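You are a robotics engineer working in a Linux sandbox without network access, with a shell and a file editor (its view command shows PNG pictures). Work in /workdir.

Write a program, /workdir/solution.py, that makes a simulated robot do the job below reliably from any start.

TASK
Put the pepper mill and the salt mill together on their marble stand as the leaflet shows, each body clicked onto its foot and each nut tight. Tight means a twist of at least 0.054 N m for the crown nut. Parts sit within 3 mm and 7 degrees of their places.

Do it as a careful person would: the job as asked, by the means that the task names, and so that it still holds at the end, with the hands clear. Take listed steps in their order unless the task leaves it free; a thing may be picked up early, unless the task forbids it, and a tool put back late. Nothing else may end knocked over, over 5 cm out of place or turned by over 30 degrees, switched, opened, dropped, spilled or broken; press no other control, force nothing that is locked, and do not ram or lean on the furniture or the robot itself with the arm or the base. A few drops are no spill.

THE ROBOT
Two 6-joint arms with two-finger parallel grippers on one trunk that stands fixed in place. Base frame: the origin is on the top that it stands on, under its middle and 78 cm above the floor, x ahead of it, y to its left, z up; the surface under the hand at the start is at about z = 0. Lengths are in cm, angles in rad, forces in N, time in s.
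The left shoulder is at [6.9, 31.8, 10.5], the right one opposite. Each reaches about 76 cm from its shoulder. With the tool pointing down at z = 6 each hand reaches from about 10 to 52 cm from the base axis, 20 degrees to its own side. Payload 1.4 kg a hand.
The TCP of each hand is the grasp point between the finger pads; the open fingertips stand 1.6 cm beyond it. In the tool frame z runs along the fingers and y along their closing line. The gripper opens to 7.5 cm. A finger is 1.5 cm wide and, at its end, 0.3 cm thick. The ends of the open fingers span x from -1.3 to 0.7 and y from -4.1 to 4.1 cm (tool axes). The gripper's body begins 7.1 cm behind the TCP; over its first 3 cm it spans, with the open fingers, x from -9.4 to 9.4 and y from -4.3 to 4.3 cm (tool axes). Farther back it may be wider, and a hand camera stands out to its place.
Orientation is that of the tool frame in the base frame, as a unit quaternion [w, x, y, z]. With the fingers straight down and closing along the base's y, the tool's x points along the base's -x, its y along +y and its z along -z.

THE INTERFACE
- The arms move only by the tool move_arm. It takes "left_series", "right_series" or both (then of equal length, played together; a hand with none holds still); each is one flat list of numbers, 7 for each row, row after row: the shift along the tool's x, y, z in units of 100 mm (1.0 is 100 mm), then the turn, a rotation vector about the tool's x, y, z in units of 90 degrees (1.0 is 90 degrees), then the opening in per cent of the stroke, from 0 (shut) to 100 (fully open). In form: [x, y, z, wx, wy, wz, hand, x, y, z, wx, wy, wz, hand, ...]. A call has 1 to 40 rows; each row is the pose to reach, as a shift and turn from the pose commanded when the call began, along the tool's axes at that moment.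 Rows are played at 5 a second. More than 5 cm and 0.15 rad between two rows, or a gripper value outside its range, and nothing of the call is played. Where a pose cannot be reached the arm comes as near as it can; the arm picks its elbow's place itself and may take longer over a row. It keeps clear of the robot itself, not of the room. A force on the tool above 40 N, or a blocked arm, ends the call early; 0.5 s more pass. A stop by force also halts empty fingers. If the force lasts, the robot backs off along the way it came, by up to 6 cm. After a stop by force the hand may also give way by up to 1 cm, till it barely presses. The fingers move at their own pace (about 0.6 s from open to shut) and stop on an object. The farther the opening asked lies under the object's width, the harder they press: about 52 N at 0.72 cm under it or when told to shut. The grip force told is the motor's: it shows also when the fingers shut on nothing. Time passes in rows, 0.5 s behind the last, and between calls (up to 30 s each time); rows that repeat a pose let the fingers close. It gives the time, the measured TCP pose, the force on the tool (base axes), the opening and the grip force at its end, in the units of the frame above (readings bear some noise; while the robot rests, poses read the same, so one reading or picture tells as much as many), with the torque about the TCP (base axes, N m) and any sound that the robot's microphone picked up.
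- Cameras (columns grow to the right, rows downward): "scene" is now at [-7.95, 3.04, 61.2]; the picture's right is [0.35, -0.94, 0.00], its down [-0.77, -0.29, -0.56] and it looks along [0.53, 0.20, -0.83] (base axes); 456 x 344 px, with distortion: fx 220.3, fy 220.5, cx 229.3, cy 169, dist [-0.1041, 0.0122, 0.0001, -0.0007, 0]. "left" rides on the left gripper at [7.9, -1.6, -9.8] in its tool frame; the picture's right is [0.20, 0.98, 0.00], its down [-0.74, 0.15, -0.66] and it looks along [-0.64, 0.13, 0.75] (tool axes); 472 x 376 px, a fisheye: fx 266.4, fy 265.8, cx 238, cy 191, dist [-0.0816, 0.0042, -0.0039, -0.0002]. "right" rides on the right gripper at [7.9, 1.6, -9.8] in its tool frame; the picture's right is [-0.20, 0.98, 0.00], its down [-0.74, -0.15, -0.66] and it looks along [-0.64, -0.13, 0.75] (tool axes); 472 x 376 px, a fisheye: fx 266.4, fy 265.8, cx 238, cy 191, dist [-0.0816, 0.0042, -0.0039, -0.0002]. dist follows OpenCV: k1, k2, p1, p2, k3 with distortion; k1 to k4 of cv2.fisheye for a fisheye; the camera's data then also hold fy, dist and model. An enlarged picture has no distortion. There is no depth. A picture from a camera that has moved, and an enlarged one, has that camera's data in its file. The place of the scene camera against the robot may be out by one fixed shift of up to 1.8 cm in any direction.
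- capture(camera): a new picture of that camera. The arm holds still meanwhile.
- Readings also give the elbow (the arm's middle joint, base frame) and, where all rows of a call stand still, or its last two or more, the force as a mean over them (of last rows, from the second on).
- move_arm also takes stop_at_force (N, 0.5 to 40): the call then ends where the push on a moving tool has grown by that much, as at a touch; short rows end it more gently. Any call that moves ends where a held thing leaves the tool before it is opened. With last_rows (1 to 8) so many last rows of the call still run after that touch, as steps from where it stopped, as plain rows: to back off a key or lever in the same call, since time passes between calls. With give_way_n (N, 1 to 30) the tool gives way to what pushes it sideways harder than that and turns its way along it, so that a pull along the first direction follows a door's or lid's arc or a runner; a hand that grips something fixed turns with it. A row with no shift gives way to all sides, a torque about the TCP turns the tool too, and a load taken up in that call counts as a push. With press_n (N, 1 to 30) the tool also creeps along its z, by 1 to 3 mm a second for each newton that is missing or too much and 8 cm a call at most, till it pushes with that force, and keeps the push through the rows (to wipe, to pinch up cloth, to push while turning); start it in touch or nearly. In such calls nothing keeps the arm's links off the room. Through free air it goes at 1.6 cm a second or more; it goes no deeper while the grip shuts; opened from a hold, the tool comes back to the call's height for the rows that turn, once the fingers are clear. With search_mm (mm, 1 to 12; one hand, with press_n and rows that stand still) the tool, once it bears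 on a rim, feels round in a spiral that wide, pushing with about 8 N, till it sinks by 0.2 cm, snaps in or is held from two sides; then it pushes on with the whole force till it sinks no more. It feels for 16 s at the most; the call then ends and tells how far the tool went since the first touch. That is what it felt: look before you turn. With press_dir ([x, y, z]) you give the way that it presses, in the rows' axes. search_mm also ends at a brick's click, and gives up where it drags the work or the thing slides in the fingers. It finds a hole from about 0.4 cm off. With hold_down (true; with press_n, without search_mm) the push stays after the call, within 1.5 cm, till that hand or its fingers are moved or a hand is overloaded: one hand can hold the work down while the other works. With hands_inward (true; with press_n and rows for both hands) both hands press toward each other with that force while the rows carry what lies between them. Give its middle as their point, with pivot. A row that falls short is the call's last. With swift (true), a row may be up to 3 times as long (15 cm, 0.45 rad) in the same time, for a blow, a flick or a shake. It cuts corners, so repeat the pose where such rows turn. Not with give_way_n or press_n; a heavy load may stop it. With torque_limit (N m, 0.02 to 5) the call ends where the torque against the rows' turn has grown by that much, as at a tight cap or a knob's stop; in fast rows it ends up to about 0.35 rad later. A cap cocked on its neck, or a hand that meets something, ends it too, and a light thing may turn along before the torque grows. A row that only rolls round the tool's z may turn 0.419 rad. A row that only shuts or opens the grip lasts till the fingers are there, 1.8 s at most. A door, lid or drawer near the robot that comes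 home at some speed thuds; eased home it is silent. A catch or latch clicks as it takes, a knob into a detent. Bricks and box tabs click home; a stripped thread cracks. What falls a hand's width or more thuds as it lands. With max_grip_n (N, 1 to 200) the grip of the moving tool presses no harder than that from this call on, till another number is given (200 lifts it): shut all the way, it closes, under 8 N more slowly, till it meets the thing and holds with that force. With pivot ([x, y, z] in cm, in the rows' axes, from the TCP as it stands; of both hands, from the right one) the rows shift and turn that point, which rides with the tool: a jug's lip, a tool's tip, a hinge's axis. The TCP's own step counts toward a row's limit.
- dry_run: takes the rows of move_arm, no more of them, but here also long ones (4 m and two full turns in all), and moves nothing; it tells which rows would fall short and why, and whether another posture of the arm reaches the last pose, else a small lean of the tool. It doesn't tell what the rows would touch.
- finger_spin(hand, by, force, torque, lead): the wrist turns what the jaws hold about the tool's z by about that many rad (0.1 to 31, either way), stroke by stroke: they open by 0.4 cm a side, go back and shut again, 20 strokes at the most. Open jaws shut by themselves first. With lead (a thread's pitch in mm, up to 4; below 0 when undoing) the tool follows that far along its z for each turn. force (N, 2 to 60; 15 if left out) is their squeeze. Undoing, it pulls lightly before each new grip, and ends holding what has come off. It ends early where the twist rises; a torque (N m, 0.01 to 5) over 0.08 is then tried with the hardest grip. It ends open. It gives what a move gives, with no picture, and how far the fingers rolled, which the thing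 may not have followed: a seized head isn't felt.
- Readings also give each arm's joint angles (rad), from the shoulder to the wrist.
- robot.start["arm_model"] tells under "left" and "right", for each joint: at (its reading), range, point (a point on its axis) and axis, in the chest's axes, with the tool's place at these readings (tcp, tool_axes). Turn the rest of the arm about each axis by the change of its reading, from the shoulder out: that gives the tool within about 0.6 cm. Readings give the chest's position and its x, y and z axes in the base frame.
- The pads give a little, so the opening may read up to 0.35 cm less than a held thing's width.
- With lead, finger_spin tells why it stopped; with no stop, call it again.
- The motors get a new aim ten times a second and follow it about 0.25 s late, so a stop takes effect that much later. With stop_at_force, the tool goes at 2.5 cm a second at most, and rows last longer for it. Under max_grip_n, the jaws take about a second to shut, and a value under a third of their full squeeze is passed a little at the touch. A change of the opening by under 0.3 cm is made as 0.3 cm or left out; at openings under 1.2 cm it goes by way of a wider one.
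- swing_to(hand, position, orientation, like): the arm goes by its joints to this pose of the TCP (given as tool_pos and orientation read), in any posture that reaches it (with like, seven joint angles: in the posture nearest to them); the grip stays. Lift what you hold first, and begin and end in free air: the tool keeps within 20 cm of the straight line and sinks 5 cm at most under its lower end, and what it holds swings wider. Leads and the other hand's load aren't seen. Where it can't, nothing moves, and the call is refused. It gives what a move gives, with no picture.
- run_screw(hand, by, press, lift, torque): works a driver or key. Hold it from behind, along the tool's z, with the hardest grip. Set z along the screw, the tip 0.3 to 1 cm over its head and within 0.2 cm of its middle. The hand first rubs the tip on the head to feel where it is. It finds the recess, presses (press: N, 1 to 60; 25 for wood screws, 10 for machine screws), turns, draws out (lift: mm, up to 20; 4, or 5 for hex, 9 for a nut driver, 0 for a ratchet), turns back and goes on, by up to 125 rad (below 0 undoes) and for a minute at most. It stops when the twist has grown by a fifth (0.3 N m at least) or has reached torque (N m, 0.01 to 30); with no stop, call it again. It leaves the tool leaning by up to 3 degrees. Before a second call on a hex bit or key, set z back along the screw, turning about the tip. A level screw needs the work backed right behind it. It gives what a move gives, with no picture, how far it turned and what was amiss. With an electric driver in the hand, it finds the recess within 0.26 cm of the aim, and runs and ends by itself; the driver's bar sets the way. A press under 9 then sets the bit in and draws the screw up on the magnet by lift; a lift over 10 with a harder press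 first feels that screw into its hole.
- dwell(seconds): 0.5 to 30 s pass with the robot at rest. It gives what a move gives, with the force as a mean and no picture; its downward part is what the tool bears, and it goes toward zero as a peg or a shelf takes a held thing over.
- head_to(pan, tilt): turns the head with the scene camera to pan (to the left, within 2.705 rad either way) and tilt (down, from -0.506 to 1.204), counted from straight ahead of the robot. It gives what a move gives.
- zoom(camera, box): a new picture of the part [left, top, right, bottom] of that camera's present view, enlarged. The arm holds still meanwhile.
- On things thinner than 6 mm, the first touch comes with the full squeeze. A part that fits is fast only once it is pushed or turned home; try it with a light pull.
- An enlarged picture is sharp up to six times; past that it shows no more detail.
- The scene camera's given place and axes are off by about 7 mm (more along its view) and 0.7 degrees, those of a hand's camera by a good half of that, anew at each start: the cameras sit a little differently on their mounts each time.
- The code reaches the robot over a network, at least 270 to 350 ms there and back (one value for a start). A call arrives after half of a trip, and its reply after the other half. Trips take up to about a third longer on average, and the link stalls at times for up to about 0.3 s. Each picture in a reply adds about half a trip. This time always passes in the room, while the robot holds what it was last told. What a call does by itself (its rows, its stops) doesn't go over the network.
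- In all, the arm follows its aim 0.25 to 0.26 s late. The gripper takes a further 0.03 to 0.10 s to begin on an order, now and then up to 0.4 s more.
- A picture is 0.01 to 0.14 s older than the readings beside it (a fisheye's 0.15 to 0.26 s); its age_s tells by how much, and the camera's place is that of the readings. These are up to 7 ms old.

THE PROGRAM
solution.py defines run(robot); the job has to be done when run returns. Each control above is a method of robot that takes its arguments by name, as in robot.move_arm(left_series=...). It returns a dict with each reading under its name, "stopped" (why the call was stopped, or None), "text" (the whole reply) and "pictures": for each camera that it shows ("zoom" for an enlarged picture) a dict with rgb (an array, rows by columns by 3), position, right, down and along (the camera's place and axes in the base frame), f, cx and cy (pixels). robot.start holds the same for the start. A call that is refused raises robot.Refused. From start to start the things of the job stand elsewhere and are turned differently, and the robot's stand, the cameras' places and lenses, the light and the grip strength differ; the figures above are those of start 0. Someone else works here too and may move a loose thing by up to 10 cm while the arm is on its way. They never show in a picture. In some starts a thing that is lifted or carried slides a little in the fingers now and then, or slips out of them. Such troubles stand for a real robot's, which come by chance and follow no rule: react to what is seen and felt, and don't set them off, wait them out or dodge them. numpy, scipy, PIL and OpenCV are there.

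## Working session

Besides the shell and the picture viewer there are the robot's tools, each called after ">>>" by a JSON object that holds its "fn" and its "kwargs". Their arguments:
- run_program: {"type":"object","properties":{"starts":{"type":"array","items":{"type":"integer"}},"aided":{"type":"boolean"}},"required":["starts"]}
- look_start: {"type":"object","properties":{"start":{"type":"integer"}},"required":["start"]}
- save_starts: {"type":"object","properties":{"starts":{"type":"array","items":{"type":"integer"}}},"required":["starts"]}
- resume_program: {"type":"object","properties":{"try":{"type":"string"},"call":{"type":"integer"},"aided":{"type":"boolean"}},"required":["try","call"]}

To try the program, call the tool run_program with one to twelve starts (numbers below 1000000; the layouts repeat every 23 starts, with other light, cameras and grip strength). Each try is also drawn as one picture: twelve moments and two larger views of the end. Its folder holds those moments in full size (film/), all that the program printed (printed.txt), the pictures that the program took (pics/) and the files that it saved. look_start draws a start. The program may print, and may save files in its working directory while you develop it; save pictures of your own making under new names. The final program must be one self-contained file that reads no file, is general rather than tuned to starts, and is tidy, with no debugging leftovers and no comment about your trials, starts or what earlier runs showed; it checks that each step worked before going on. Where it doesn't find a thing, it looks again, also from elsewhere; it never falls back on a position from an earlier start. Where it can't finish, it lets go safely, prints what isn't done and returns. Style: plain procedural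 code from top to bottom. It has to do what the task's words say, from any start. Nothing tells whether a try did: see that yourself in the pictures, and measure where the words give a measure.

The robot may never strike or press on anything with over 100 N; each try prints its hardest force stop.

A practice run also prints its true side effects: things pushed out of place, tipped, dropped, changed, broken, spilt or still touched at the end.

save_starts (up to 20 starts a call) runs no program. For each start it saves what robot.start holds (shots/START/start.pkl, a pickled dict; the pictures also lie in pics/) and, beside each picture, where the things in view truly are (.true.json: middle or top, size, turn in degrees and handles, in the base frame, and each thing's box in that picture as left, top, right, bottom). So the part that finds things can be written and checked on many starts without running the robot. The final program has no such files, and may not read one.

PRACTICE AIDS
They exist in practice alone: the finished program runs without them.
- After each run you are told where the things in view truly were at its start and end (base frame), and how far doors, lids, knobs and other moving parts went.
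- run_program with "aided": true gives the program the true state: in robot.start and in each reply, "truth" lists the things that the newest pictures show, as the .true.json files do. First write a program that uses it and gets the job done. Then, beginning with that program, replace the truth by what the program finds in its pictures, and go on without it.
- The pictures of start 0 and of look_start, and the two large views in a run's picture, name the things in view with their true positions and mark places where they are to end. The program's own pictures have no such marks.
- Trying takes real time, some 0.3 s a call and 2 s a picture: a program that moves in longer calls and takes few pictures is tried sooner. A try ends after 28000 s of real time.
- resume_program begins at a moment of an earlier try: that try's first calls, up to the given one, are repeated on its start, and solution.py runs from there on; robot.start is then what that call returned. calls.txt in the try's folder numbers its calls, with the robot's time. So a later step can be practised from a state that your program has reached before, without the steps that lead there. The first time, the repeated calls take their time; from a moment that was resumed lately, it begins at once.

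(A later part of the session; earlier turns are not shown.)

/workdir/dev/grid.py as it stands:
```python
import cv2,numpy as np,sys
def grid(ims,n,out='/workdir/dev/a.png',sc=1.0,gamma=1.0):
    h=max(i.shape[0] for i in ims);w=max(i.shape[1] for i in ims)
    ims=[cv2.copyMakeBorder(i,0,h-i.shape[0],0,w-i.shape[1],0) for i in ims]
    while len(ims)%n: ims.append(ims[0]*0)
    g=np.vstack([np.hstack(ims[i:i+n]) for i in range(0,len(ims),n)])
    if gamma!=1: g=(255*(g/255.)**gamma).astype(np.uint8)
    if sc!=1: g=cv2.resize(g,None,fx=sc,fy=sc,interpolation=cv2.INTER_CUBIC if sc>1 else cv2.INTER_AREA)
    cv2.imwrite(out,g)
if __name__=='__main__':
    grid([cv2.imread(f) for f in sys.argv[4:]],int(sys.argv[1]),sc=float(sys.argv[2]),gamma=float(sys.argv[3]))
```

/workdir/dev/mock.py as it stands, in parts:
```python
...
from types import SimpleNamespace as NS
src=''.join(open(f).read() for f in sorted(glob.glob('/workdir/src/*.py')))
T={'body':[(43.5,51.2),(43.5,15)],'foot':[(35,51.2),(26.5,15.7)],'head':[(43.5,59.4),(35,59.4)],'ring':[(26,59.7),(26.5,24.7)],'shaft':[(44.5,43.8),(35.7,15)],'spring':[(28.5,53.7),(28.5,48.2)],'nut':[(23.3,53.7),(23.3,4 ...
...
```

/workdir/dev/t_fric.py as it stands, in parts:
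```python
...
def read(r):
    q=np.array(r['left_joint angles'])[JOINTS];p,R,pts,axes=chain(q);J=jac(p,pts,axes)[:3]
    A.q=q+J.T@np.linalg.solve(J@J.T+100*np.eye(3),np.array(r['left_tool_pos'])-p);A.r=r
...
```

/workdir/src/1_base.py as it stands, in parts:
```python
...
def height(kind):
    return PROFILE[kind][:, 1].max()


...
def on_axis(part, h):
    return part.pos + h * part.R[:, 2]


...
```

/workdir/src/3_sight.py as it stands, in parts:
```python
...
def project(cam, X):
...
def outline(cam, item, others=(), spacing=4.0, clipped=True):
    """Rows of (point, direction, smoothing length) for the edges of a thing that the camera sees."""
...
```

>>> {"fn": "run_program", "kwargs": {"starts": [0,2,8,13], "aided": true}}

```text
start 0: the program ran to its end; ended at 462 s after 220 calls; force stops 0; side effects: none; picture: runs/021_start0/film.png
truly, at the start (base frame, cm): pepper mill foot middle [35.0, 51.2, 4.6], turned -90.0 degrees; silver cone shaft middle [44.5, 43.9, 10.6], turned -91.0 degrees; silver burr ring middle [26.0, 59.7, 4.9], turned -90.0 degrees; mill spring middle [28.5, 53.7, 5.0], turned -90.0 degrees; pepper mill head middle [43.5, 59.4, 5.3], turned -90.0 degrees; salt mill foot middle [26.5, 15.7, 4.6], turned -90.0 degrees; white cone shaft middle [35.7, 15.0, 10.6], turned -90.0 degrees; white burr ring middle [26.5, 24.7, 4.9], turned -90.0 degrees; mill spring middle [28.5, 48.2, 5.0], turned -90.0 degrees; salt mill head middle [35.0, 59.4, 5.3], turned -90.0 degrees; pepper mill body middle [43.5, 51.2, 7.7], turned -90.0 degrees; crown nut middle [23.3, 53.7, 4.4], turned -90.0 degrees; salt mill body middle [43.5, 15.0, 7.7], turned -90.0 degrees; crown nut middle [23.3, 48.2, 4.4], turned -90.0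 degrees; potato piece middle [40.7, -33.4, 3.4], turned -87.0 degrees; potato piece middle [45.7, -33.1, 3.7], turned -82.0 degrees
truly, at the end (base frame, cm): silver cone shaft middle [39.5, 35.0, 11.8], turned -90.0 degrees; silver burr ring middle [39.4, 35.0, 7.3], turned 122.0 degrees; mill spring middle [28.5, 53.7, 5.0], turned -90.0 degrees; pepper mill head middle [43.5, 59.4, 5.3], turned -90.0 degrees; salt mill foot middle [39.4, 25.5, 6.6], turned -107.0 degrees; white cone shaft middle [39.5, 25.4, 11.8], turned -90.0 degrees; white burr ring middle [26.6, 24.7, 4.9], turned -90.0 degrees; mill spring middle [28.5, 48.2, 5.0], turned -90.0 degrees; salt mill head middle [35.0, 59.4, 5.3], turned -90.0 degrees; crown nut middle [23.3, 53.7, 4.4], turned -90.0 degrees; salt mill body middle [43.5, 15.0, 7.7], turned -90.0 degrees; crown nut middle [23.3, 48.2, 4.4], turned -90.0 degrees; potato piece middle [40.7, -33.4, 3.4], turned -87.0 degrees; potato piece middle [45.7, -33.1, 3.7], turned -82.0 degrees; potato piece middle [43.9, -31.0, 2.3], turned -92.0 degrees; potato piece middle [42.2, -35.7, 2.9], turned -97.0 degrees
there is no free way for the hand; trying again
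Stopped: there is no free way for the hand. Not done: salt ring, pepper spring, salt spring, pepper body, salt body, pepper head, salt head, pepper nut, salt nut

start 2: the program ran to its end; ended at 601 s after 259 calls; force stops 0; side effects: none; picture: runs/021_start2/film.png
truly, at the start (base frame, cm): pepper mill foot middle [30.0, 56.2, 4.6], turned -90.0 degrees; silver cone shaft middle [39.5, 48.8, 10.6], turned -90.0 degrees; silver burr ring middle [21.0, 64.7, 4.9], turned -90.0 degrees; mill spring middle [23.5, 58.7, 5.0], turned -90.0 degrees; pepper mill head middle [38.5, 64.4, 5.3], turned -90.0 degrees; salt mill foot middle [21.5, 20.7, 4.6], turned -90.0 degrees; white cone shaft middle [30.7, 20.0, 10.6], turned -90.0 degrees; white burr ring middle [21.5, 29.7, 4.9], turned -90.0 degrees; salt mill head middle [30.0, 64.4, 5.3], turned -90.0 degrees; pepper mill body middle [38.5, 56.2, 7.7], turned -90.0 degrees; salt mill body middle [38.5, 20.0, 7.7], turned -90.0 degrees; crown nut middle [18.3, 53.2, 4.4], turned -90.0 degrees; potato piece middle [40.7, -28.1, 3.7], turned -82.0 degrees; potato piece middle [41.1, -32.0, 3.9], turned -90.0 degrees; potato piece middle [38.3, -32.7, 3.3], turned -90.0 degrees; wooden bowl middle [36.8, -32.9, 4.2], turned -90.0 degrees
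truly, at the end (base frame, cm): pepper mill foot middle [34.5, 40.0, 6.6], turned -147.0 degrees; silver cone shaft middle [34.5, 40.0, 11.8], turned -90.0 degrees; silver burr ring middle [34.7, 39.9, 8.0], turned 141.0 degrees; mill spring middle [23.5, 58.7, 5.0], turned -90.0 degrees; pepper mill head middle [38.5, 64.4, 5.3], turned -90.0 degrees; salt mill foot middle [34.6, 30.4, 6.6], turned -101.0 degrees; white cone shaft middle [34.5, 30.4, 11.8], turned -92.0 degrees; white burr ring middle [21.5, 29.7, 4.9], turned -90.0 degrees; salt mill head middle [30.0, 64.4, 5.3], turned -90.0 degrees; pepper mill body middle [38.5, 56.2, 7.7], turned -90.0 degrees; crown nut middle [18.3, 58.7, 4.4], turned -90.0 degrees; salt mill body middle [38.5, 20.0, 7.7], turned -90.0 degrees; potato piece middle [40.7, -28.1, 3.7], turned -82.0 degrees; potato piece middle [41.1, -32.0, 3.9], turned -90.0 degrees; potato piece middle [38.3, -32.7, 3.3], turned -90.0 degrees; wooden bowl middle [36.8, -32.9, 4.2], turned -90.0 degrees
the pepper ring does not sit in its place; trying again
there is no room to grip the pepper ring; trying again
there is no room to grip the pepper ring; trying again
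the pepper ring is not where it was; trying again
Stopped: the pepper ring could not be fitted. Not done: pepper ring, salt ring, pepper spring, salt spring, pepper body, salt body, pepper head, salt head, pepper nut, salt nut

start 8: the program ran to its end; ended at 1002 s after 487 calls; force stops 0; side effects: none; picture: runs/021_start8/film.png
truly, at the start (base frame, cm): pepper mill foot middle [35.0, 41.2, 4.6], turned -90.0 degrees; silver cone shaft middle [44.5, 33.8, 10.6], turned -90.0 degrees; silver burr ring middle [26.0, 49.7, 4.9], turned -90.0 degrees; mill spring middle [28.5, 43.7, 5.0], turned -90.0 degrees; pepper mill head middle [43.5, 49.4, 5.3], turned -90.0 degrees; salt mill foot middle [26.5, 5.7, 4.6], turned -90.0 degrees; white cone shaft middle [35.7, 5.0, 10.6], turned -90.0 degrees; white burr ring middle [26.5, 14.7, 4.9], turned -90.0 degrees; mill spring middle [28.5, 38.2, 5.0], turned -90.0 degrees; salt mill head middle [35.0, 49.4, 5.3], turned -90.0 degrees; pepper mill body middle [43.5, 41.2, 7.7], turned -90.0 degrees; crown nut middle [23.3, 43.7, 4.4], turned -90.0 degrees; salt mill body middle [43.5, 5.0, 7.7], turned -90.0 degrees; crown nut middle [23.3, 38.2, 4.4], turned -90.0 degrees; butter wrapper middle [38.0, -31.1, 3.1], its own corners [[36.8, -29.0, 3.0], [35.9, -32.3, 3.1], [39.1, -33.2, 3.1], [40.0, -29.9, 3.0]], 100% lying open; small glass bowl middle [38.1, -30.9, 2.1], turned -90.0 degrees
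truly, at the end (base frame, cm): pepper mill foot middle [39.6, 25.0, 6.6], turned -116.0 degrees; silver cone shaft middle [39.5, 25.0, 11.8], turned -90.0 degrees; silver burr ring middle [39.6, 25.0, 7.3], turned 135.0 degrees; mill spring middle [33.0, 27.4, 4.2], turned -128.0 degrees; pepper mill head middle [43.5, 49.4, 5.3], turned -90.0 degrees; salt mill foot middle [39.5, 15.5, 6.6], turned -131.0 degrees; white cone shaft middle [39.5, 15.4, 11.8], turned -90.0 degrees; white burr ring middle [39.5, 15.4, 7.3], turned -39.0 degrees; mill spring middle [39.4, 15.4, 8.9], turned -145.0 degrees; salt mill head middle [35.0, 49.4, 5.3], turned -90.0 degrees; pepper mill body middle [43.5, 41.2, 7.7], turned -90.0 degrees; crown nut middle [23.3, 43.7, 4.4], turned -90.0 degrees; salt mill body middle [43.5, 5.0, 7.7], turned -90.0 degrees; crown nut middle [23.3, 38.2, 4.4], turned -90.0 degrees; butter wrapper middle [38.0, -31.1, 3.1], its own corners [[36.8, -29.0, 3.0], [35.9, -32.3, 3.1], [39.1, -33.2, 3.1], [40.0, -29.9, 3.0]], 100% lying open; small glass bowl middle [38.1, -30.9, 2.1], turned -90.0 degrees
the salt spring does not sit in its place; trying again
the salt spring is not where it was; trying again
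the salt spring is not where it was; trying again
the salt spring is not where it was; trying again
Stopped: the salt spring could not be fitted. Not done: salt spring, pepper body, salt body, pepper head, salt head, pepper nut, salt nut

start 13: the program ran to its end; ended at 1877 s after 738 calls; force stops 0; side effects: none; picture: runs/021_start13/film.png
truly, at the start (base frame, cm): pepper mill foot middle [35.0, 46.2, 4.6], turned -90.0 degrees; silver cone shaft middle [44.5, 40.3, 10.7], turned -90.0 degrees; silver burr ring middle [26.0, 54.7, 4.9], turned -90.0 degrees; mill spring middle [28.5, 48.7, 5.0], turned -90.0 degrees; pepper mill head middle [43.5, 54.4, 5.3], turned -90.0 degrees; salt mill foot middle [26.5, 10.7, 4.6], turned -90.0 degrees; white cone shaft middle [35.7, 10.0, 10.6], turned -90.0 degrees; white burr ring middle [26.5, 19.7, 4.9], turned -90.0 degrees; mill spring middle [28.5, 43.2, 5.0], turned -90.0 degrees; salt mill head middle [35.0, 54.4, 5.3], turned -90.0 degrees; pepper mill body middle [43.5, 46.2, 7.7], turned -90.0 degrees; crown nut middle [23.3, 48.7, 4.4], turned -90.0 degrees; salt mill body middle [43.5, 10.0, 7.7], turned -90.0 degrees; crown nut middle [23.3, 43.2, 4.4], turned -90.0 degrees; butter wrapper middle [38.0, -26.1, 3.1], its own corners [[36.8, -24.0, 3.0], [35.9, -27.3, 3.1], [39.1, -28.2, 3.1], [40.0, -24.9, 3.0]], 100% lying open; small glass bowl middle [38.1, -25.9, 2.1], turned -90.0 degrees
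truly, at the end (base frame, cm): pepper mill foot middle [39.7, 30.0, 6.6], turned -113.0 degrees; silver cone shaft middle [39.6, 30.0, 11.8], turned 174.0 degrees; silver burr ring middle [39.6, 30.0, 7.3], turned 120.0 degrees; mill spring middle [38.7, 30.5, 10.0], turned -144.0 degrees; pepper mill head middle [39.6, 30.0, 16.2], turned -118.0 degrees; salt mill foot middle [39.5, 20.3, 6.6], turned -120.0 degrees; mill spring middle [39.6, 20.3, 8.9], turned -159.0 degrees; salt mill head middle [39.6, 20.3, 16.2], turned 151.0 degrees; pepper mill body middle [39.7, 30.0, 11.0], turned -142.0 degrees; crown nut middle [39.6, 30.0, 18.6], turned -102.0 degrees; salt mill body middle [39.5, 20.3, 11.0], turned -103.0 degrees; crown nut middle [39.5, 20.3, 18.6], turned -131.0 degrees; butter wrapper middle [38.0, -26.1, 3.1], its own corners [[36.8, -24.0, 3.0], [35.9, -27.3, 3.1], [39.1, -28.2, 3.1], [40.0, -24.9, 3.0]], 100% lying open; small glass bowl middle [38.1, -25.9, 2.1], turned -90.0 degrees; butter piece middle [38.0, -26.3, 1.8]; potato piece middle [43.9, -36.0, 2.3], turned -92.0 degrees
Both mills are assembled.
```

```bash
cd /workdir; tail -n1 runs/021_*/trace.txt; grep -n "TEXT\|STOPPED" runs/021_*/trace.txt | cut -c1-200 | head -20; sed -n '/install pepper nut/,/install salt nut/p' runs/021_start13/trace.txt | cut -c1-180
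```

```text
==> runs/021_start0/trace.txt <==
[220 461s] real 1131 cpu 88

==> runs/021_start13/trace.txt <==
[738 1877s] real 5343 cpu 167

==> runs/021_start2/trace.txt <==
[259 601s] real 1444 cpu 198

==> runs/021_start8/trace.txt <==
[487 1002s] real 2732 cpu 191
runs/021_start13/trace.txt:183:[401 783s]    TEXT heard: snap
runs/021_start13/trace.txt:201:[442 856s]    TEXT heard: snap
[516 996s] #### install pepper nut
[518 1004s] sight nut d [ 0.41 -0.24  0.02] z 0.02 s 0.64 off [ 0.68 -0.01 -2.38] | T [23.3, 48.7, 4.4] y-90 t0 L-2.0
[520 1006s] sight nut d [-0.4  -0.06  0.28] z 0.3 s 0.76 off [-0.21  0.14  0.27] | T [23.3, 48.7, 4.4] y-90 t0 L-2.0
[521 1011s] trim [-0.26  0.07] -> [0.06 0.06] 1
[522 1012s] dip -0.32 -0.2
[524 1017s] == picked the pepper nut 1.62 heading -13
[524 1017s] fit heading -19
[527 1022s] watch nut d [ 0.04  0.11 -0.03] L 15.11 off [0.08 0.21] lean [ 0.2 -0.7] tip [-0.03  0.  ] s 0.86 | T [39.7, 30.3, 21.4] y-95 t1 L15.0
[530 1032s] trim [ 0.04 -0.13] -> [0.09 0.01] 2
[532 1032s] watch nut d [ 0.   -0.09 -0.07] L 13.63 off [-0.25 -0.11] lean [ 1.7 -0. ] tip [-0.01  0.01] s 0.92 | T [39.4, 30.0, 20.0] y-95 t1 L13.6
[534 1041s] trim [0.12 0.11] -> [0.11 0.03] 2
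[536 1041s] watch nut d [ 0.01  0.06 -0.01] L 13.66 off [-0.25  0.03] lean [ 1.7 -0.5] tip [-0.01  0.01] s 0.89 | T [39.4, 30.1, 20.1] y-95 t1 L13.7
[538 1049s] trim [ 0.11 -0.03] -> [0.06 0.01] 2
[540 1049s] watch nut d [0.   0.02 0.01] L 13.69 off [-0.2   0.02] lean [ 1.7 -0.7] tip [-0.01  0.02] s 0.92 | T [39.4, 30.1, 20.1] y-95 t1 L13.7
[541 1053s] dip 1.04 0.85
[543 1053s] watch nut d [-0.02 -0.06  0.01] L 12.84 off [0.05 0.01] lean [ 2.4 -0.4] tip [0. 0.] s 0.95 | T [39.7, 30.1, 19.2] y-95 t1 L12.8
[546 1070s] stroke 0 -0.21 1.62 [0.07, -0.06, 0.05] [-3.1, -1.3, -1.1]
[548 1084s] stroke 1 -0.21 1.62 [0.02, -0.08, 0.03] [-3.7, -2.1, 0.5]
[550 1097s] stroke 2 -0.19 1.62 [0.04, -0.03, 0.07] [-3.3, -2.0, -0.5]
[552 1097s] watch nut d [-0.12  0.01 -0.11] L 12.74 off [-0.07  0.03] lean [ 2.2 -0.1] tip [ 0.01 -0.02] s 0.88 | T [39.5, 30.1, 19.1] y-90 t1 L12.7
[554 1112s] stroke 3 -0.22 1.65 [0.03, -0.03, 0.07] [-3.7, -1.3, -1.3]
[556 1125s] stroke 4 -0.221 1.59 [0.01, -0.05, 0.05] [-3.2, -1.6, 0.7]
[558 1138s] stroke 5 -0.239 1.62 [0.08, -0.03, 0.05] [-3.6, -2.4, 0.0]
[560 1138s] watch nut d [ 0.02 -0.04 -0.07] L 12.66 off [-0.05 -0.01] lean [ 2.  -0.2] tip [-0.01 -0.01] s 0.93 | T [39.5, 30.1, 19.0] y-53 t0 L12.7
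[562 1153s] stroke 6 -0.239 1.62 [0.08, -0.03, 0.06] [-3.5, -1.7, -0.8]
[564 1166s] stroke 7 -0.218 1.65 [-0.02, 0.05, 0.03] [-2.6, -1.5, -0.7]
[566 1180s] stroke 8 -0.169 1.62 [0.03, -0.06, 0.05] [-2.6, -1.9, -0.3]
[568 1180s] watch nut d [ 0.03 -0.06 -0.1 ] L 12.57 off [-0.02 -0.08] lean [ 2.  -0.5] tip [0. 0.] s 0.92 | T [39.6, 30.1, 18.9] y-17 t0 L12.6
[570 1195s] stroke 9 -0.22 1.62 [0.07, -0.02, 0.08] [-3.0, -1.5, 0.1]
[572 1208s] stroke 10 -0.24 1.62 [0.01, 0.01, -0.01] [-2.9, -0.2, 0.6]
[574 1221s] stroke 11 -0.259 1.62 [0.05, -0.02, 0.02] [-3.6, -1.3, 0.1]
[576 1221s] watch nut d [ 0.    0.01 -0.11] L 12.46 off [-0.01 -0.07] lean [ 2.  -0.7] tip [0. 0.] s 0.92 | T [39.6, 30.0, 18.9] y20 t0 L12.5
[578 1236s] stroke 12 -0.24 1.62 [0.08, -0.04, 0.05] [-2.6, -0.7, 0.2]
[580 1249s] stroke 13 -0.289 1.62 [0.09, -0.03, 0.06] [-4.0, -1.6, 0.5]
[582 1263s] stroke 14 -0.24 1.59 [0.07, -0.03, 0.05] [-3.2, -2.3, 0.4]
[584 1263s] watch nut d [-0.04  0.05 -0.1 ] L 12.36 off [-0.05 -0.02] lean [ 1.5 -0.1] tip [0. 0.] s 0.93 | T [39.5, 30.0, 18.8] y57 t0 L12.4
[586 1277s] stroke 15 -0.261 1.62 [0.02, -0.05, 0.05] [-4.2, -1.8, 0.1]
[588 1291s] stroke 16 -0.26 1.62 [0.08, -0.08, 0.04] [-3.7, -1.3, -0.2]
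[590 1304s] stroke 17 -0.239 1.62 [0.02, 0.0, 0.07] [-3.5, -1.8, 0.4]
[592 1304s] watch nut d [-0.03 -0.06 -0.09] L 12.27 off [-0.08 -0.08] lean [ 1.3 -0.1] tip [0. 0.] s 0.93 | T [39.5, 30.0, 18.7] y93 t0 L12.3
[594 1319s] stroke 18 -0.26 1.62 [0.06, -0.03, 0.07] [-3.5, -1.3, 0.5]
[596 1333s] stroke 19 -0.19 1.62 [0.1, -0.07, 0.03] [-3.6, -0.8, 0.1]
[598 1346s] stroke 20 -0.269 1.65 [0.07, -0.06, 0.09] [-3.3, -1.5, 0.4]
[600 1346s] watch nut d [ 0.07  0.04 -0.04] L 12.24 off [-0.01 -0.05] lean [ 1.5 -0.7] tip [0. 0.] s 0.93 | T [39.6, 30.1, 18.6] y-103 t0 L12.2
[602 1361s] stroke 21 -0.269 1.62 [0.07, -0.06, 0.07] [-3.4, -1.0, -0.3]
[604 1374s] stroke 22 -0.31 1.62 [0.07, -0.03, 0.07] [-4.0, -0.9, -0.7]
[606 1387s] stroke 23 -0.289 1.62 [0.04, -0.05, 0.1] [-4.1, -1.8, 0.5]
[608 1387s] watch nut d [ 0.05  0.01 -0.03] L 12.21 off [ 0.03 -0.04] lean [ 1.3 -0.8] tip [0. 0.] s 0.94 | T [39.6, 30.0, 18.6] y-103 t0 L12.2
[610 1402s] stroke 24 -0.329 1.62 [0.05, -0.07, 0.1] [-3.3, -1.9, 0.3]
[612 1415s] stroke 25 -0.27 1.62 [0.04, -0.01, 0.06] [-3.2, -1.2, -0.7]
[614 1428s] stroke 26 -0.289 1.62 [0.06, -0.04, 0.09] [-3.4, -1.8, -0.4]
[616 1428s] watch nut d [-0.06  0.03 -0.01] L 12.2 off [-0.03 -0.01] lean [ 1.1 -0.6] tip [0. 0.] s 0.92 | T [39.6, 30.1, 18.6] y-103 t0 L12.2
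[621 1437s] watch nut d [-0.03 -0.06  0.06] L 12.26 off [-0.03 -0.06] lean [0.3 0. ] tip [0. 0.] s 0.83 | T [39.6, 30.0, 18.6] y-101 t0 L12.2
[621 1437s] #### install salt nut
```

```bash
cd /workdir; sed -n '/install pepper spring/,/install salt spring/p' runs/021_start13/trace.txt | cut -c1-190;  sed -n '/install pepper spring/,/PRINT/p' runs/021_start8/trace.txt | cut -c1-190
```

```text
[267 530s] #### install pepper spring
[269 540s] sight spring d [ 0.23 -0.18 -0.02] z -0.02 s 0.82 off [ 0.61 -0.45 -2.35] | T [28.5, 48.7, 5.0] y-90 t0 L-2.0
[271 542s] sight spring d [ 0.71  0.19 -0.04] z -0.06 s 0.65 off [0.84 0.21 0.26] | T [28.5, 48.7, 5.0] y-90 t0 L-2.0
[273 544s] sight spring d [-0.11  0.02 -0.01] z -0.07 s 0.68 off [-0.18 -0.24  0.03] | T [28.5, 48.7, 5.0] y-90 t0 L-2.0
[275 552s] trim [-0.19 -0.25] -> [0.   0.05] 2
[276 553s] dip -0.15 -0.01
[278 559s] == picked the pepper spring 1.11 heading 16
[278 559s] fit heading -29
[281 564s] watch spring d [0.22 0.3  0.13] L 15.02 off [0.3  0.48] lean [-1.2 -0.2] tip [ 0.03 -0.13] s 0.77 | T [39.0, 30.9, 22.2] y-141 t1 L15.2
[284 574s] trim [-0.14 -0.15] -> [-0.08 -0.04] 2
[286 574s] watch spring d [-0.01 -0.12 -0.03] L 13.73 off [-0.05 -0.22] lean [0.6 0.1] tip [ 0.03 -0.15] s 0.76 | T [38.6, 30.3, 20.9] y-140 t3 L13.9
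[287 578s] dip 1.28 0.79
[289 578s] watch spring d [-0.03 -0.09  0.06] L 12.99 off [ 0.37 -0.2 ] lean [1.8 0.5] tip [ 0.15 -0.13] s 0.77 | T [39.1, 30.3, 20.2] y-141 t4 L13.1
[290 581s] dip 0.84 0.01
[292 581s] watch spring d [0.05 0.02 0.1 ] L 13.08 off [ 0.89 -0.25] lean [0.8 0.9] tip [0.02 0.08] s 0.8 | T [39.7, 30.2, 20.2] y-142 t3 L13.1
[293 588s] twirl 0.08
[295 588s] watch spring d [ 0.08 -0.01  0.08] L 13.09 off [ 1.07 -0.07] lean [-0.4 -0.6] tip [0.05 0.21] s 0.77 | T [39.7, 30.4, 20.2] y-143 t3 L13.1
[296 592s] dip -0.81 -0.64
[298 592s] watch spring d [ 0.02  0.1  -0.23] L 13.53 off [ 0.98 -0.08] lean [-1.7 -0.1] tip [ 0.02 -0.12] s 0.79 | T [39.6, 30.4, 20.7] y-143 t4 L13.7
[300 598s] trim [-0.38 -0.14] -> [-0.01  0.02] 1
[302 598s] watch spring d [ 0.02 -0.15  0.04] L 14.01 off [-0.16 -0.32] lean [-0.5  0.6] tip [ 0.06 -0.13] s 0.72 | T [38.5, 30.2, 21.2] y-144 t3 L14.2
[304 607s] trim [-0.    0.16] -> [-0.03 -0.04] 2
[306 607s] watch spring d [ 0.11  0.04 -0.03] L 13.97 off [-0.02 -0.09] lean [-0.9  0.5] tip [ 0.05 -0.13] s 0.74 | T [38.5, 30.4, 21.2] y-144 t3 L14.2
[307 612s] trim [-0.15 -0.08] -> [ 0.04 -0.01] 1
[309 612s] watch spring d [ 0.09 -0.08 -0.02] L 13.93 off [-0.12 -0.24] lean [-1.  1.] tip [ 0.03 -0.14] s 0.75 | T [38.3, 30.3, 21.2] y-144 t3 L14.1
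[310 616s] dip 1.48 1.43
[312 616s] watch spring d [0.04 0.03 0.02] L 12.46 off [ 0.32 -0.25] lean [1.8 0.9] tip [ 0.05 -0.1 ] s 0.7 | T [38.8, 30.4, 19.8] y-144 t4 L12.7
[317 625s] watch spring d [ 0.07 -0.02 -0.04] L 1.86 off [ 0.07 -0.02] lean [-0.5 -0.5] tip  s 0.65 | T [38.3, 30.6, 10.0] y-143 t0 L3.0
[317 625s] #### install salt spring
[250 506s] #### install pepper spring
[252 516s] sight spring d [ 0.46 -0.23 -0.04] z -0.04 s 0.76 off [ 0.53 -0.08 -2.35] | T [28.5, 43.7, 5.0] y-90 t0 L-2.0
[254 519s] sight spring d [0.09 0.05 0.06] z 0.02 s 0.58 off [0.24 0.12 0.32] | T [28.5, 43.7, 5.0] y-90 t0 L-2.0
[256 521s] sight spring d [-0.06 -0.08  0.  ] z 0.02 s 0.67 off [-0.23  0.01 -0.05] | T [28.5, 43.7, 5.0] y-90 t0 L-2.0
[257 525s] trim [-0.22  0.02] -> [ 0.02 -0.04] 1
[259 530s] == picked the pepper spring 1.11 heading 20
[259 530s] fit heading -29
[262 536s] watch spring d [0.35 0.29 0.28] L 15.14 off [0.4 0.3] lean [-0.7  0.6] tip [-0.12 -0.03] s 0.65 | T [39.5, 25.5, 22.2] y-140 t1 L15.1
[265 546s] trim [-0.13 -0.16] -> [0.04 0.01] 2
[267 546s] watch spring d [-0.11 -0.12 -0.02] L 13.73 off [-0.43 -0.15] lean [ 2.1 -0.1] tip [-0.11 -0.03] s 0.77 | T [38.8, 25.1, 20.7] y-140 t1 L13.7
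[268 551s] trim [0.17 0.13] -> [ 0.02 -0.05] 1
[270 551s] watch spring d [ 0.13  0.07 -0.02] L 13.75 off [-0.17  0.11] lean [ 1.9 -0.6] tip [-0.12 -0.02] s 0.77 | T [38.9, 25.3, 20.8] y-140 t1 L13.8
[272 560s] trim [-0.11 -0.12] -> [-0.05  0.01] 2
[274 560s] watch spring d [-0.14 -0.19  0.03] L 13.8 off [-0.37 -0.21] lean [ 2.4 -0.4] tip [-0.13 -0.03] s 0.77 | T [38.9, 25.0, 20.8] y-140 t1 L13.8
[275 564s] trim [0.07 0.19] -> [0.03 0.01] 1
[277 564s] watch spring d [0.01 0.08 0.01] L 13.79 off [-0.32  0.05] lean [ 2.  -1.1] tip [-0.12 -0.03] s 0.75 | T [38.9, 25.3, 20.8] y-140 t1 L13.8
[278 568s] dip 1.34 0.69
[280 568s] watch spring d [0.08 0.   0.15] L 13.24 off [ 0.48 -0.02] lean [ 2.6 -1.3] tip [ 0.37 -0.07] s 0.75 | T [39.7, 25.2, 20.2] y-140 t1 L13.2
[281 573s] dip 1.09 0.03
[283 573s] watch spring d [ 0.04 -0.01 -0.  ] L 13.22 off [ 1.43 -0.13] lean [ 1.4 -0.9] tip [0.12 0.28] s 0.68 | T [40.5, 25.1, 20.2] y-141 t0 L13.2
[284 580s] twirl 0.03
[286 580s] watch spring d [ 0.05 -0.01  0.15] L 13.36 off [ 1.54 -0.32] lean [-0.6  0.9] tip [0.14 0.13] s 0.71 | T [40.7, 25.1, 20.2] y-143 t3 L13.1
[287 583s] dip -0.54 -0.55
[289 583s] watch spring d [-0.09  0.05 -0.32] L 13.61 off [ 1.45 -0.2 ] lean [-1.7  1.2] tip [-0.12  0.01] s 0.7 | T [40.6, 25.1, 20.6] y-143 t4 L13.5
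[292 593s] trim [-0.29 -0.01] -> [0.09 0.02] 2
[294 593s] watch spring d [-0.03  0.01  0.05] L 13.78 off [-0.4   0.01] lean [ 1.  -0.1] tip [-0.12  0.  ] s 0.7 | T [38.8, 25.2, 20.8] y-142 t1 L13.8
[296 602s] trim [0.11 0.01] -> [-0.05  0.02] 2
[298 602s] watch spring d [-0.01 -0.07 -0.03] L 13.82 off [-0.27 -0.07] lean [0.2 0. ] tip [-0.14 -0.01] s 0.78 | T [38.9, 25.2, 20.8] y-142 t1 L13.8
[299 606s] trim [-0.05  0.08] -> [ 0.01 -0.01] 1
[301 606s] watch spring d [0.02 0.02 0.04] L 13.82 off [-0.3   0.04] lean [ 0.2 -0.3] tip [-0.13  0.  ] s 0.74 | T [38.9, 25.3, 20.8] y-142 t1 L13.8
[302 610s] dip 1.37 0.7
[304 610s] watch spring d [ 0.06 -0.02  0.15] L 13.25 off [ 0.51 -0.02] lean [ 0.5 -0.1] tip [ 0.34 -0.01] s 0.74 | T [39.7, 25.2, 20.2] y-142 t1 L13.2
[305 614s] dip 1.1 0.07
[307 614s] watch spring d [0.18 0.01 0.06] L 13.26 off [ 1.73 -0.07] lean [-2.2  1. ] tip [0.07 0.01] s 0.69 | T [40.7, 25.1, 20.2] y-142 t2 L13.2
[308 621s] twirl 0.02
[310 621s] watch spring d [ 0.12  0.05 -0.01] L 13.18 off [ 1.74 -0.13] lean [0.  0.2] tip [0.11 0.21] s 0.66 | T [40.8, 25.1, 20.2] y-142 t2 L13.1
[311 625s] dip -0.72 -0.44
[313 625s] watch spring d [-0.08 -0.05 -0.23] L 13.41 off [ 1.71 -0.1 ] lean [-1.2  0.4] tip [-0.15 -0.02] s 0.7 | T [40.7, 25.1, 20.5] y-142 t3 L13.4
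[316 635s] trim [-0.24 -0.05] -> [-0.05 -0.06] 2
[318 635s] watch spring d [ 0.   -0.04  0.05] L 13.76 off [-0.36  0.07] lean [0.6 0.2] tip [-0.15 -0.02] s 0.66 | T [38.7, 25.3, 20.8] y-142 t1 L13.8
[319 639s] dip 1.31 0.75
[321 639s] watch spring d [0.04 0.02 0.07] L 13.06 off [ 0.21 -0.  ] lean [1.7 0.6] tip [ 0.14 -0.03] s 0.68 | T [39.2, 25.2, 20.2] y-142 t1 L13.2
[322 642s] dip 0.91 -0.0
[324 642s] watch spring d [0.06 0.02 0.06] L 13.14 off [ 1.   -0.02] lean [0.8 0.5] tip [0.15 0.23] s 0.68 | T [40.0, 25.2, 20.2] y-142 t2 L13.2
[325 650s] twirl 0.21
[327 650s] watch spring d [ 0.11 -0.09  0.11] L 13.04 off [ 0.87 -0.1 ] lean [0.  0.5] tip [0.08 0.12] s 0.64 | T [39.8, 25.2, 20.1] y-141 t10 L13.0
[328 653s] dip -0.86 -0.68
[330 653s] watch spring d [ 0.01 -0.   -0.12] L 13.63 off [0.72 0.01] lean [-1.2  0.3] tip [-0.11 -0.02] s 0.72 | T [39.6, 25.2, 20.7] y-141 t12 L13.6
[333 663s] trim [-0.42 -0.13] -> [ 0.05 -0.01] 2
[335 663s] watch spring d [-0.04 -0.06  0.03] L 13.96 off [-0.29 -0.12] lean [0.9 0.5] tip [-0.13 -0.04] s 0.67 | T [38.7, 25.1, 21.0] y-142 t10 L13.9
[336 667s] dip 1.51 1.03
[338 667s] watch spring d [0.06 0.03 0.09] L 12.99 off [ 0.33 -0.18] lean [ 2.7 -0. ] tip [ 0.12 -0.06] s 0.66 | T [39.3, 25.1, 20.1] y-142 t9 L13.0
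[339 671s] dip 0.84 0.02
[341 671s] watch spring d [ 0.09 -0.    0.04] L 13.02 off [ 1.1  -0.25] lean [1.3 0.7] tip [0.09 0.15] s 0.73 | T [39.9, 25.0, 20.1] y-142 t10 L13.0
[342 678s] twirl 0.87
[344 678s] watch spring d [ 0.07 -0.03  0.2 ] L 12.33 off [ 0.52 -0.01] lean [ 1.6 -0.7] tip [0.02 0.01] s 0.47 | T [39.5, 25.2, 19.5] y-136 t41 L12.3
[345 682s] dip -1.57 -1.24
[347 682s] watch spring d [-0.   -0.06  0.27] L 13.89 off [ 0.29 -0.01] lean [-0.4 -0.8] tip [-0.09 -0.02] s 0.54 | T [39.1, 25.2, 20.8] y-136 t44 L13.7
[350 692s] trim [-0.16  0.  ] -> [ 0.04 -0.09] 2
[352 692s] watch spring d [ 0.03 -0.05  0.07] L 13.95 off [-0.24  0.14] lean [ 0.1 -0.3] tip [-0.06 -0.01] s 0.59 | T [38.6, 25.3, 20.7] y-137 t43 L13.5
[353 696s] dip 1.5 1.28
[355 696s] watch spring d [ 0.09 -0.08  0.48] L 13.1 off [0.23 0.03] lean [ 2.9 -0.8] tip [ 0.09 -0.16] s 0.43 | T [39.0, 25.3, 19.4] y-137 t41 L12.3
[356 700s] dip 0.95 0.08
[358 700s] watch spring d [ 0.17 -0.01  0.42] L 13.44 off [ 0.9  -0.04] lean [ 1.7 -1.1] tip [0.05 0.07] s 0.64 | T [39.6, 25.2, 19.4] y-137 t42 L12.3
[359 707s] twirl 0.61
[361 707s] watch spring d [0.06 0.09 0.21] L 13.05 off [0.53 0.19] lean [ 1.6 -0.9] tip [0.02 0.14] s 0.64 | T [39.2, 25.5, 19.0] y-128 t66 L12.1
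[362 710s] dip -0.85 -0.55
[364 710s] watch spring d [-0.14 -0.01 -0.19] L 13.45 off [0.24 0.28] lean [ 2.  -1.7] tip [0.01 0.12] s 0.75 | T [39.1, 25.5, 19.6] y-128 t68 L12.7
[366 719s] trim [-0.36 -0.25] -> [0.04 0.05] 2
[368 719s] watch spring d [ 0.08 -0.07  0.16] L 13.51 off [-0.05 -0.1 ] lean [ 3.3 -1.2] tip [-0.02  0.12] s 0.76 | T [38.7, 25.2, 19.5] y-128 t68 L12.7
[370 725s] trim [-0.08  0.07] -> [0.05 0.  ] 1
[372 725s] watch spring d [-0.06  0.04 -0.37] L 13.37 off [-0.34  0.06] lean [ 0.5 -0.3] tip [0.02 0.1 ] s 0.52 | T [38.4, 25.3, 19.7] y-127 t70 L12.9
[374 731s] trim [-0.36 -0.05] -> [-0.05  0.02] 1
[376 731s] watch spring d [-0.18 -0.09 -0.27] L 13.62 off [-0.36 -0.1 ] lean [ 1.7 -0.6] tip [0.02 0.1 ] s 0.63 | T [38.6, 25.2, 20.2] y-127 t70 L13.4
[377 736s] trim [0.2  0.09] -> [0.06 0.  ] 1
[379 736s] watch spring d [-0.06 -0.08 -0.01] L 13.63 off [-0.29 -0.09] lean [ 0.9 -0.8] tip [0.04 0.1 ] s 0.56 | T [38.7, 25.3, 20.3] y-127 t70 L13.5
[380 741s] trim [0.15 0.09] -> [ 0.05 -0.03] 1
[382 741s] watch spring d [-0.08 -0.12 -0.05] L 13.62 off [-0.28 -0.09] lean [ 1.2 -1.3] tip [0.03 0.09] s 0.62 | T [38.8, 25.4, 20.3] y-127 t70 L13.5
[383 745s] dip 1.17 1.21
[385 745s] watch spring d [ 0.08 -0.05  0.29] L 12.66 off [ 0.12 -0.17] lean [ 3.9 -1.6] tip [0.   0.13] s 0.46 | T [39.2, 25.4, 19.1] y-128 t68 L12.3
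[390 753s] watch spring d [-0.04 -0.37  0.19] L 2.09 off [-0.04 -0.37] lean [-0.6  0.2] tip  s 0.55 | T [33.0, 27.4, 4.2] y-128 t90 L-2.2
[390 753s] #### install salt spring
[392 760s] sight spring d [ 0.04 -0.18 -0.02] z -0.02 s 0.84 off [ 0.45 -0.16 -2.36] | T [28.5, 38.2, 5.0] y-90 t0 L-2.0
[394 762s] sight spring d [0.43 0.04 0.05] z 0.02 s 0.6 off [0.6  0.   0.29] | T [28.5, 38.2, 5.0] y-90 t0 L-2.0
[396 764s] sight spring d [0.13 0.04 0.03] z 0.05 s 0.63 off [ 0.12 -0.06  0.18] | T [28.5, 38.2, 5.0] y-90 t0 L-2.0
[397 766s] dip -0.18 -0.27
[399 771s] == picked the salt spring 1.05 heading 21
[399 771s] fit heading -35
[402 777s] watch spring d [0.12 0.22 0.18] L 15.08 off [0.17 0.21] lean [ 0.2 -0.2] tip [-0.05 -0.  ] s 0.75 | T [39.4, 15.8, 22.1] y-147 t1 L15.1
[405 787s] trim [-0.19 -0.09] -> [ 0.05 -0.03] 2
[407 787s] watch spring d [-0.02 -0.08  0.07] L 13.67 off [-0.21 -0.01] lean [ 1.4 -0.5] tip [-0.04  0.01] s 0.74 | T [39.0, 15.6, 20.6] y-147 t1 L13.6
[408 791s] dip 1.22 0.56
[410 791s] watch spring d [ 0.1  -0.05  0.14] L 13.24 off [ 0.47 -0.29] lean [ 1.6 -0.5] tip [ 0.19 -0.05] s 0.74 | T [39.7, 15.3, 20.2] y-147 t1 L13.2
[411 795s] dip 1.09 0.04
[413 795s] watch spring d [-0.02  0.05  0.09] L 13.31 off [ 1.26 -0.56] lean [ 1.2 -0.5] tip [0.14 0.09] s 0.72 | T [40.5, 15.0, 20.2] y-147 t1 L13.2
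[414 802s] twirl -0.0
[416 802s] watch spring d [ 0.03  0.08 -0.03] L 13.3 off [ 1.36 -0.66] lean [-0.3  0.7] tip [0.07 0.04] s 0.77 | T [40.6, 15.0, 20.1] y-147 t2 L13.1
[417 805s] dip -0.6 -0.36
[419 805s] watch spring d [-0.08 -0.02 -0.27] L 13.4 off [ 1.48 -0.59] lean [-1.1  0.7] tip [-0.07  0.04] s 0.87 | T [40.7, 15.0, 20.4] y-147 t3 L13.3
[422 815s] trim [-0.41 -0.01] -> [ 0.06 -0.08] 2
[424 815s] watch spring d [-0.08  0.02  0.08] L 13.79 off [-0.34  0.2 ] lean [ 1.1 -0.3] tip [-0.01  0.04] s 0.78 | T [39.0, 15.7, 20.7] y-147 t1 L13.7
[425 820s] trim [ 0.19 -0.1 ] -> [-0.03  0.02] 1
[427 820s] watch spring d [-0.03  0.02  0.07] L 13.97 off [-0.18  0.11] lean [ 0.4 -0.4] tip [-0.04  0.04] s 0.8 | T [39.2, 15.6, 20.8] y-147 t1 L13.8
[428 824s] dip 1.52 1.89
[430 824s] watch spring d [-0.17  0.01  0.09] L 12.14 off [0.12 0.  ] lean [ 3.7 -1.8] tip [-0.03  0.04] s 0.8 | T [39.7, 15.4, 19.0] y-147 t2 L11.9
[435 833s] watch spring d [-0.06 -0.08 -0.32] L 1.58 off [-0.06 -0.08] lean [-0.1  0.3] tip  s 0.77 | T [39.4, 15.4, 8.9] y-145 t0 L1.9
[435 833s] PRINT the salt spring does not sit in its place; trying again
```

```bash
cd /workdir
cat > dev/lib.py <<'E'
import sys,glob,pickle,numpy as np,cv2,copy
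from types import SimpleNamespace as NS
exec(compile(''.join(open(f).read() for f in sorted(glob.glob('/workdir/src/*.py'))),'src','exec'),globals())
from grid import grid as montage
np.set_printoptions(precision=2,suppress=True,linewidth=200)
def wake(c):
    c=copy.copy(c)
    if hasattr(c,'jpg'): c.rgb=cv2.imdecode(c.jpg,1)
    c.image=cv2.GaussianBlur(np.sqrt(c.rgb.astype(np.float32)/255+.02),(0,0),.7);c.fields={};return c
def views(run): return pickle.load(open(glob.glob(f'/workdir/runs/{run}')[0]+'/views.pkl','rb'))
def draw(cam,items,others=(),text='',size=440,around=None,dots=True):
    lo=np.zeros(2);span=cam.size.max()
    if around is not None:
        X,r=around;span=2*r*cam.focal[0]/np.linalg.norm(X-cam.pos);lo=project(cam,X)-span/2
    k=size/span;M=np.array([[k,0,-k*lo[0]],[0,k,-k*lo[1]]])
    im=cv2.warpAffine(np.ascontiguousarray((255*(cam.rgb[:,:,::-1]/255.)**0.75).astype(np.uint8)),M,(size,size),flags=cv2.INTER_CUBIC)
    for it,col in zip(items,[(0,255,0),(255,0,255),(0,255,255),(255,255,0),(0,0,255)]*9):
        if not dots: break
        for u,v in np.round((project(cam,outline(cam,it,list(items)+list(others))[:,:3])-lo)*k).astype(int):
            if 0<=u<size and 0<=v<size: im[v:v+2,u:u+2]=col
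    cv2.putText(im,text,(4,16),0,0.5,(0,0,255),1);return im
E
cat > dev/see.py <<'E'
"""see.py COLS RADIUS RUN:N,N.. : logged fits -> dev/a.png (radius 0 = whole picture; trailing r = raw)"""
from lib import *
ims=[];rad=float(sys.argv[2])
for a in sys.argv[3:]:
    run,ns=a.split(':');V=views(run)
    for n in ns.split(','):
        v=[v for v in V if v[0]==int(n.rstrip('r'))][-1];items,others=v[2]
        for c in v[1]:
            ims.append(draw(wake(c),items,others,f'{run} {n} {items[0].kind} {items[0].support:.2f}',400,(on_axis(items[0],min(1.5,height(items[0].kind)/2)),rad) if rad else None,not n.endswith('r')))
montage(ims,int(sys.argv[1]))
E
python3 dev/see.py 4 2.6 021_start13:269,271,281,312,317 021_start8:392,390,435r
```

```text
(no output)
```

View /workdir/dev/a.png

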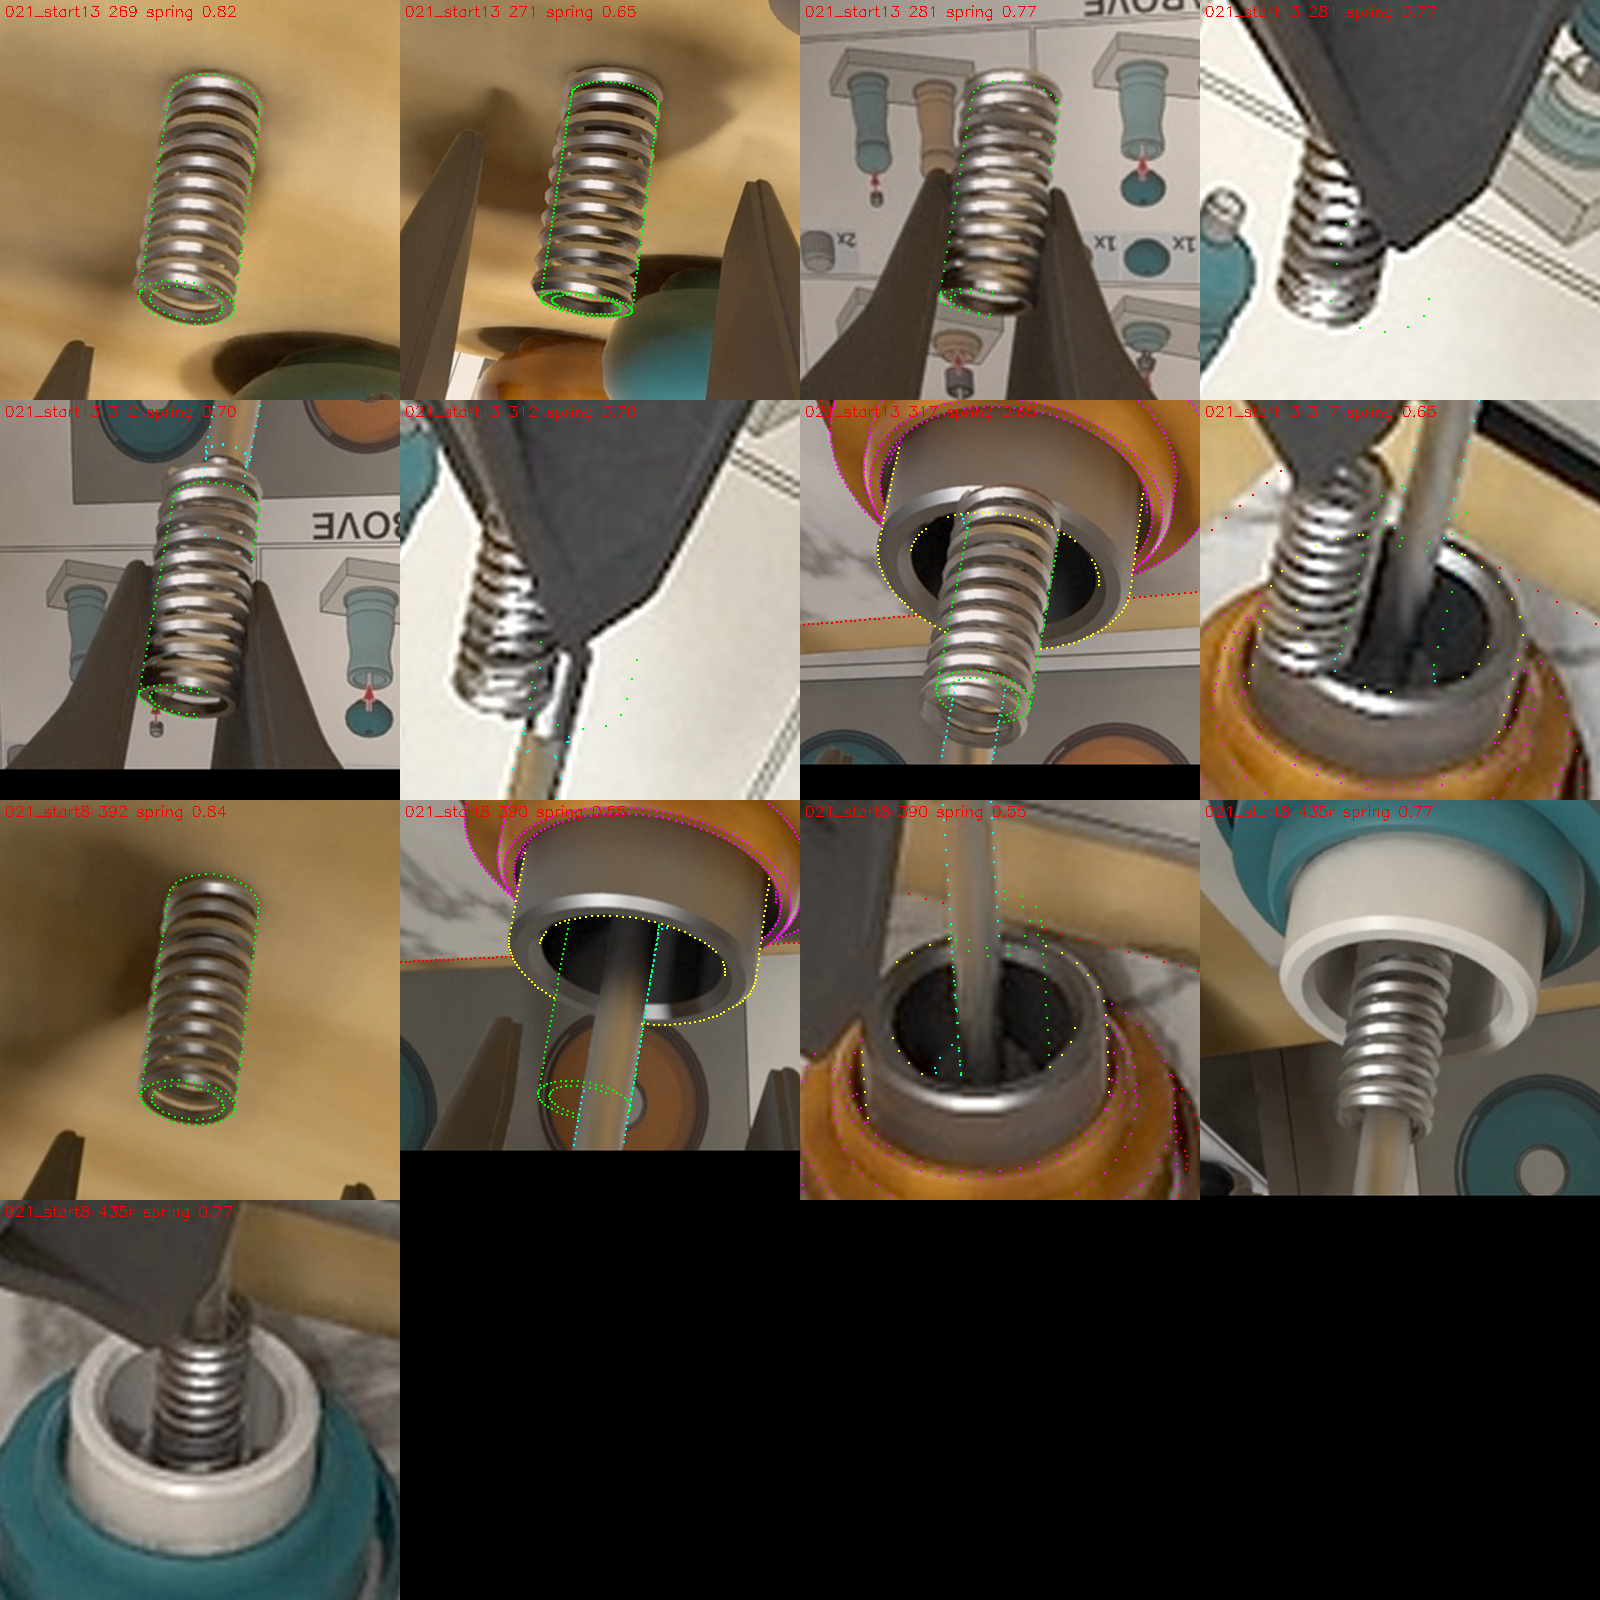

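```bash
cd /workdir; cat > /tmp/a.py <<'E'
import sys;sys.path.insert(0,'/workdir/dev')
from lib import *
ims=[]
for run,n in (('021_start13',271),('021_start8',396),('021_start13',312)):
    v=[v for v in views(run) if v[0]==n][-1];it=v[2][0][0]
    ims.append(draw(wake(v[1][0]),[],[],'',760,(on_axis(it,1.3),1.9))[:,150:-150])
montage(ims,3)
E
python3 /tmp/a.py
```

```text
(no output)
```

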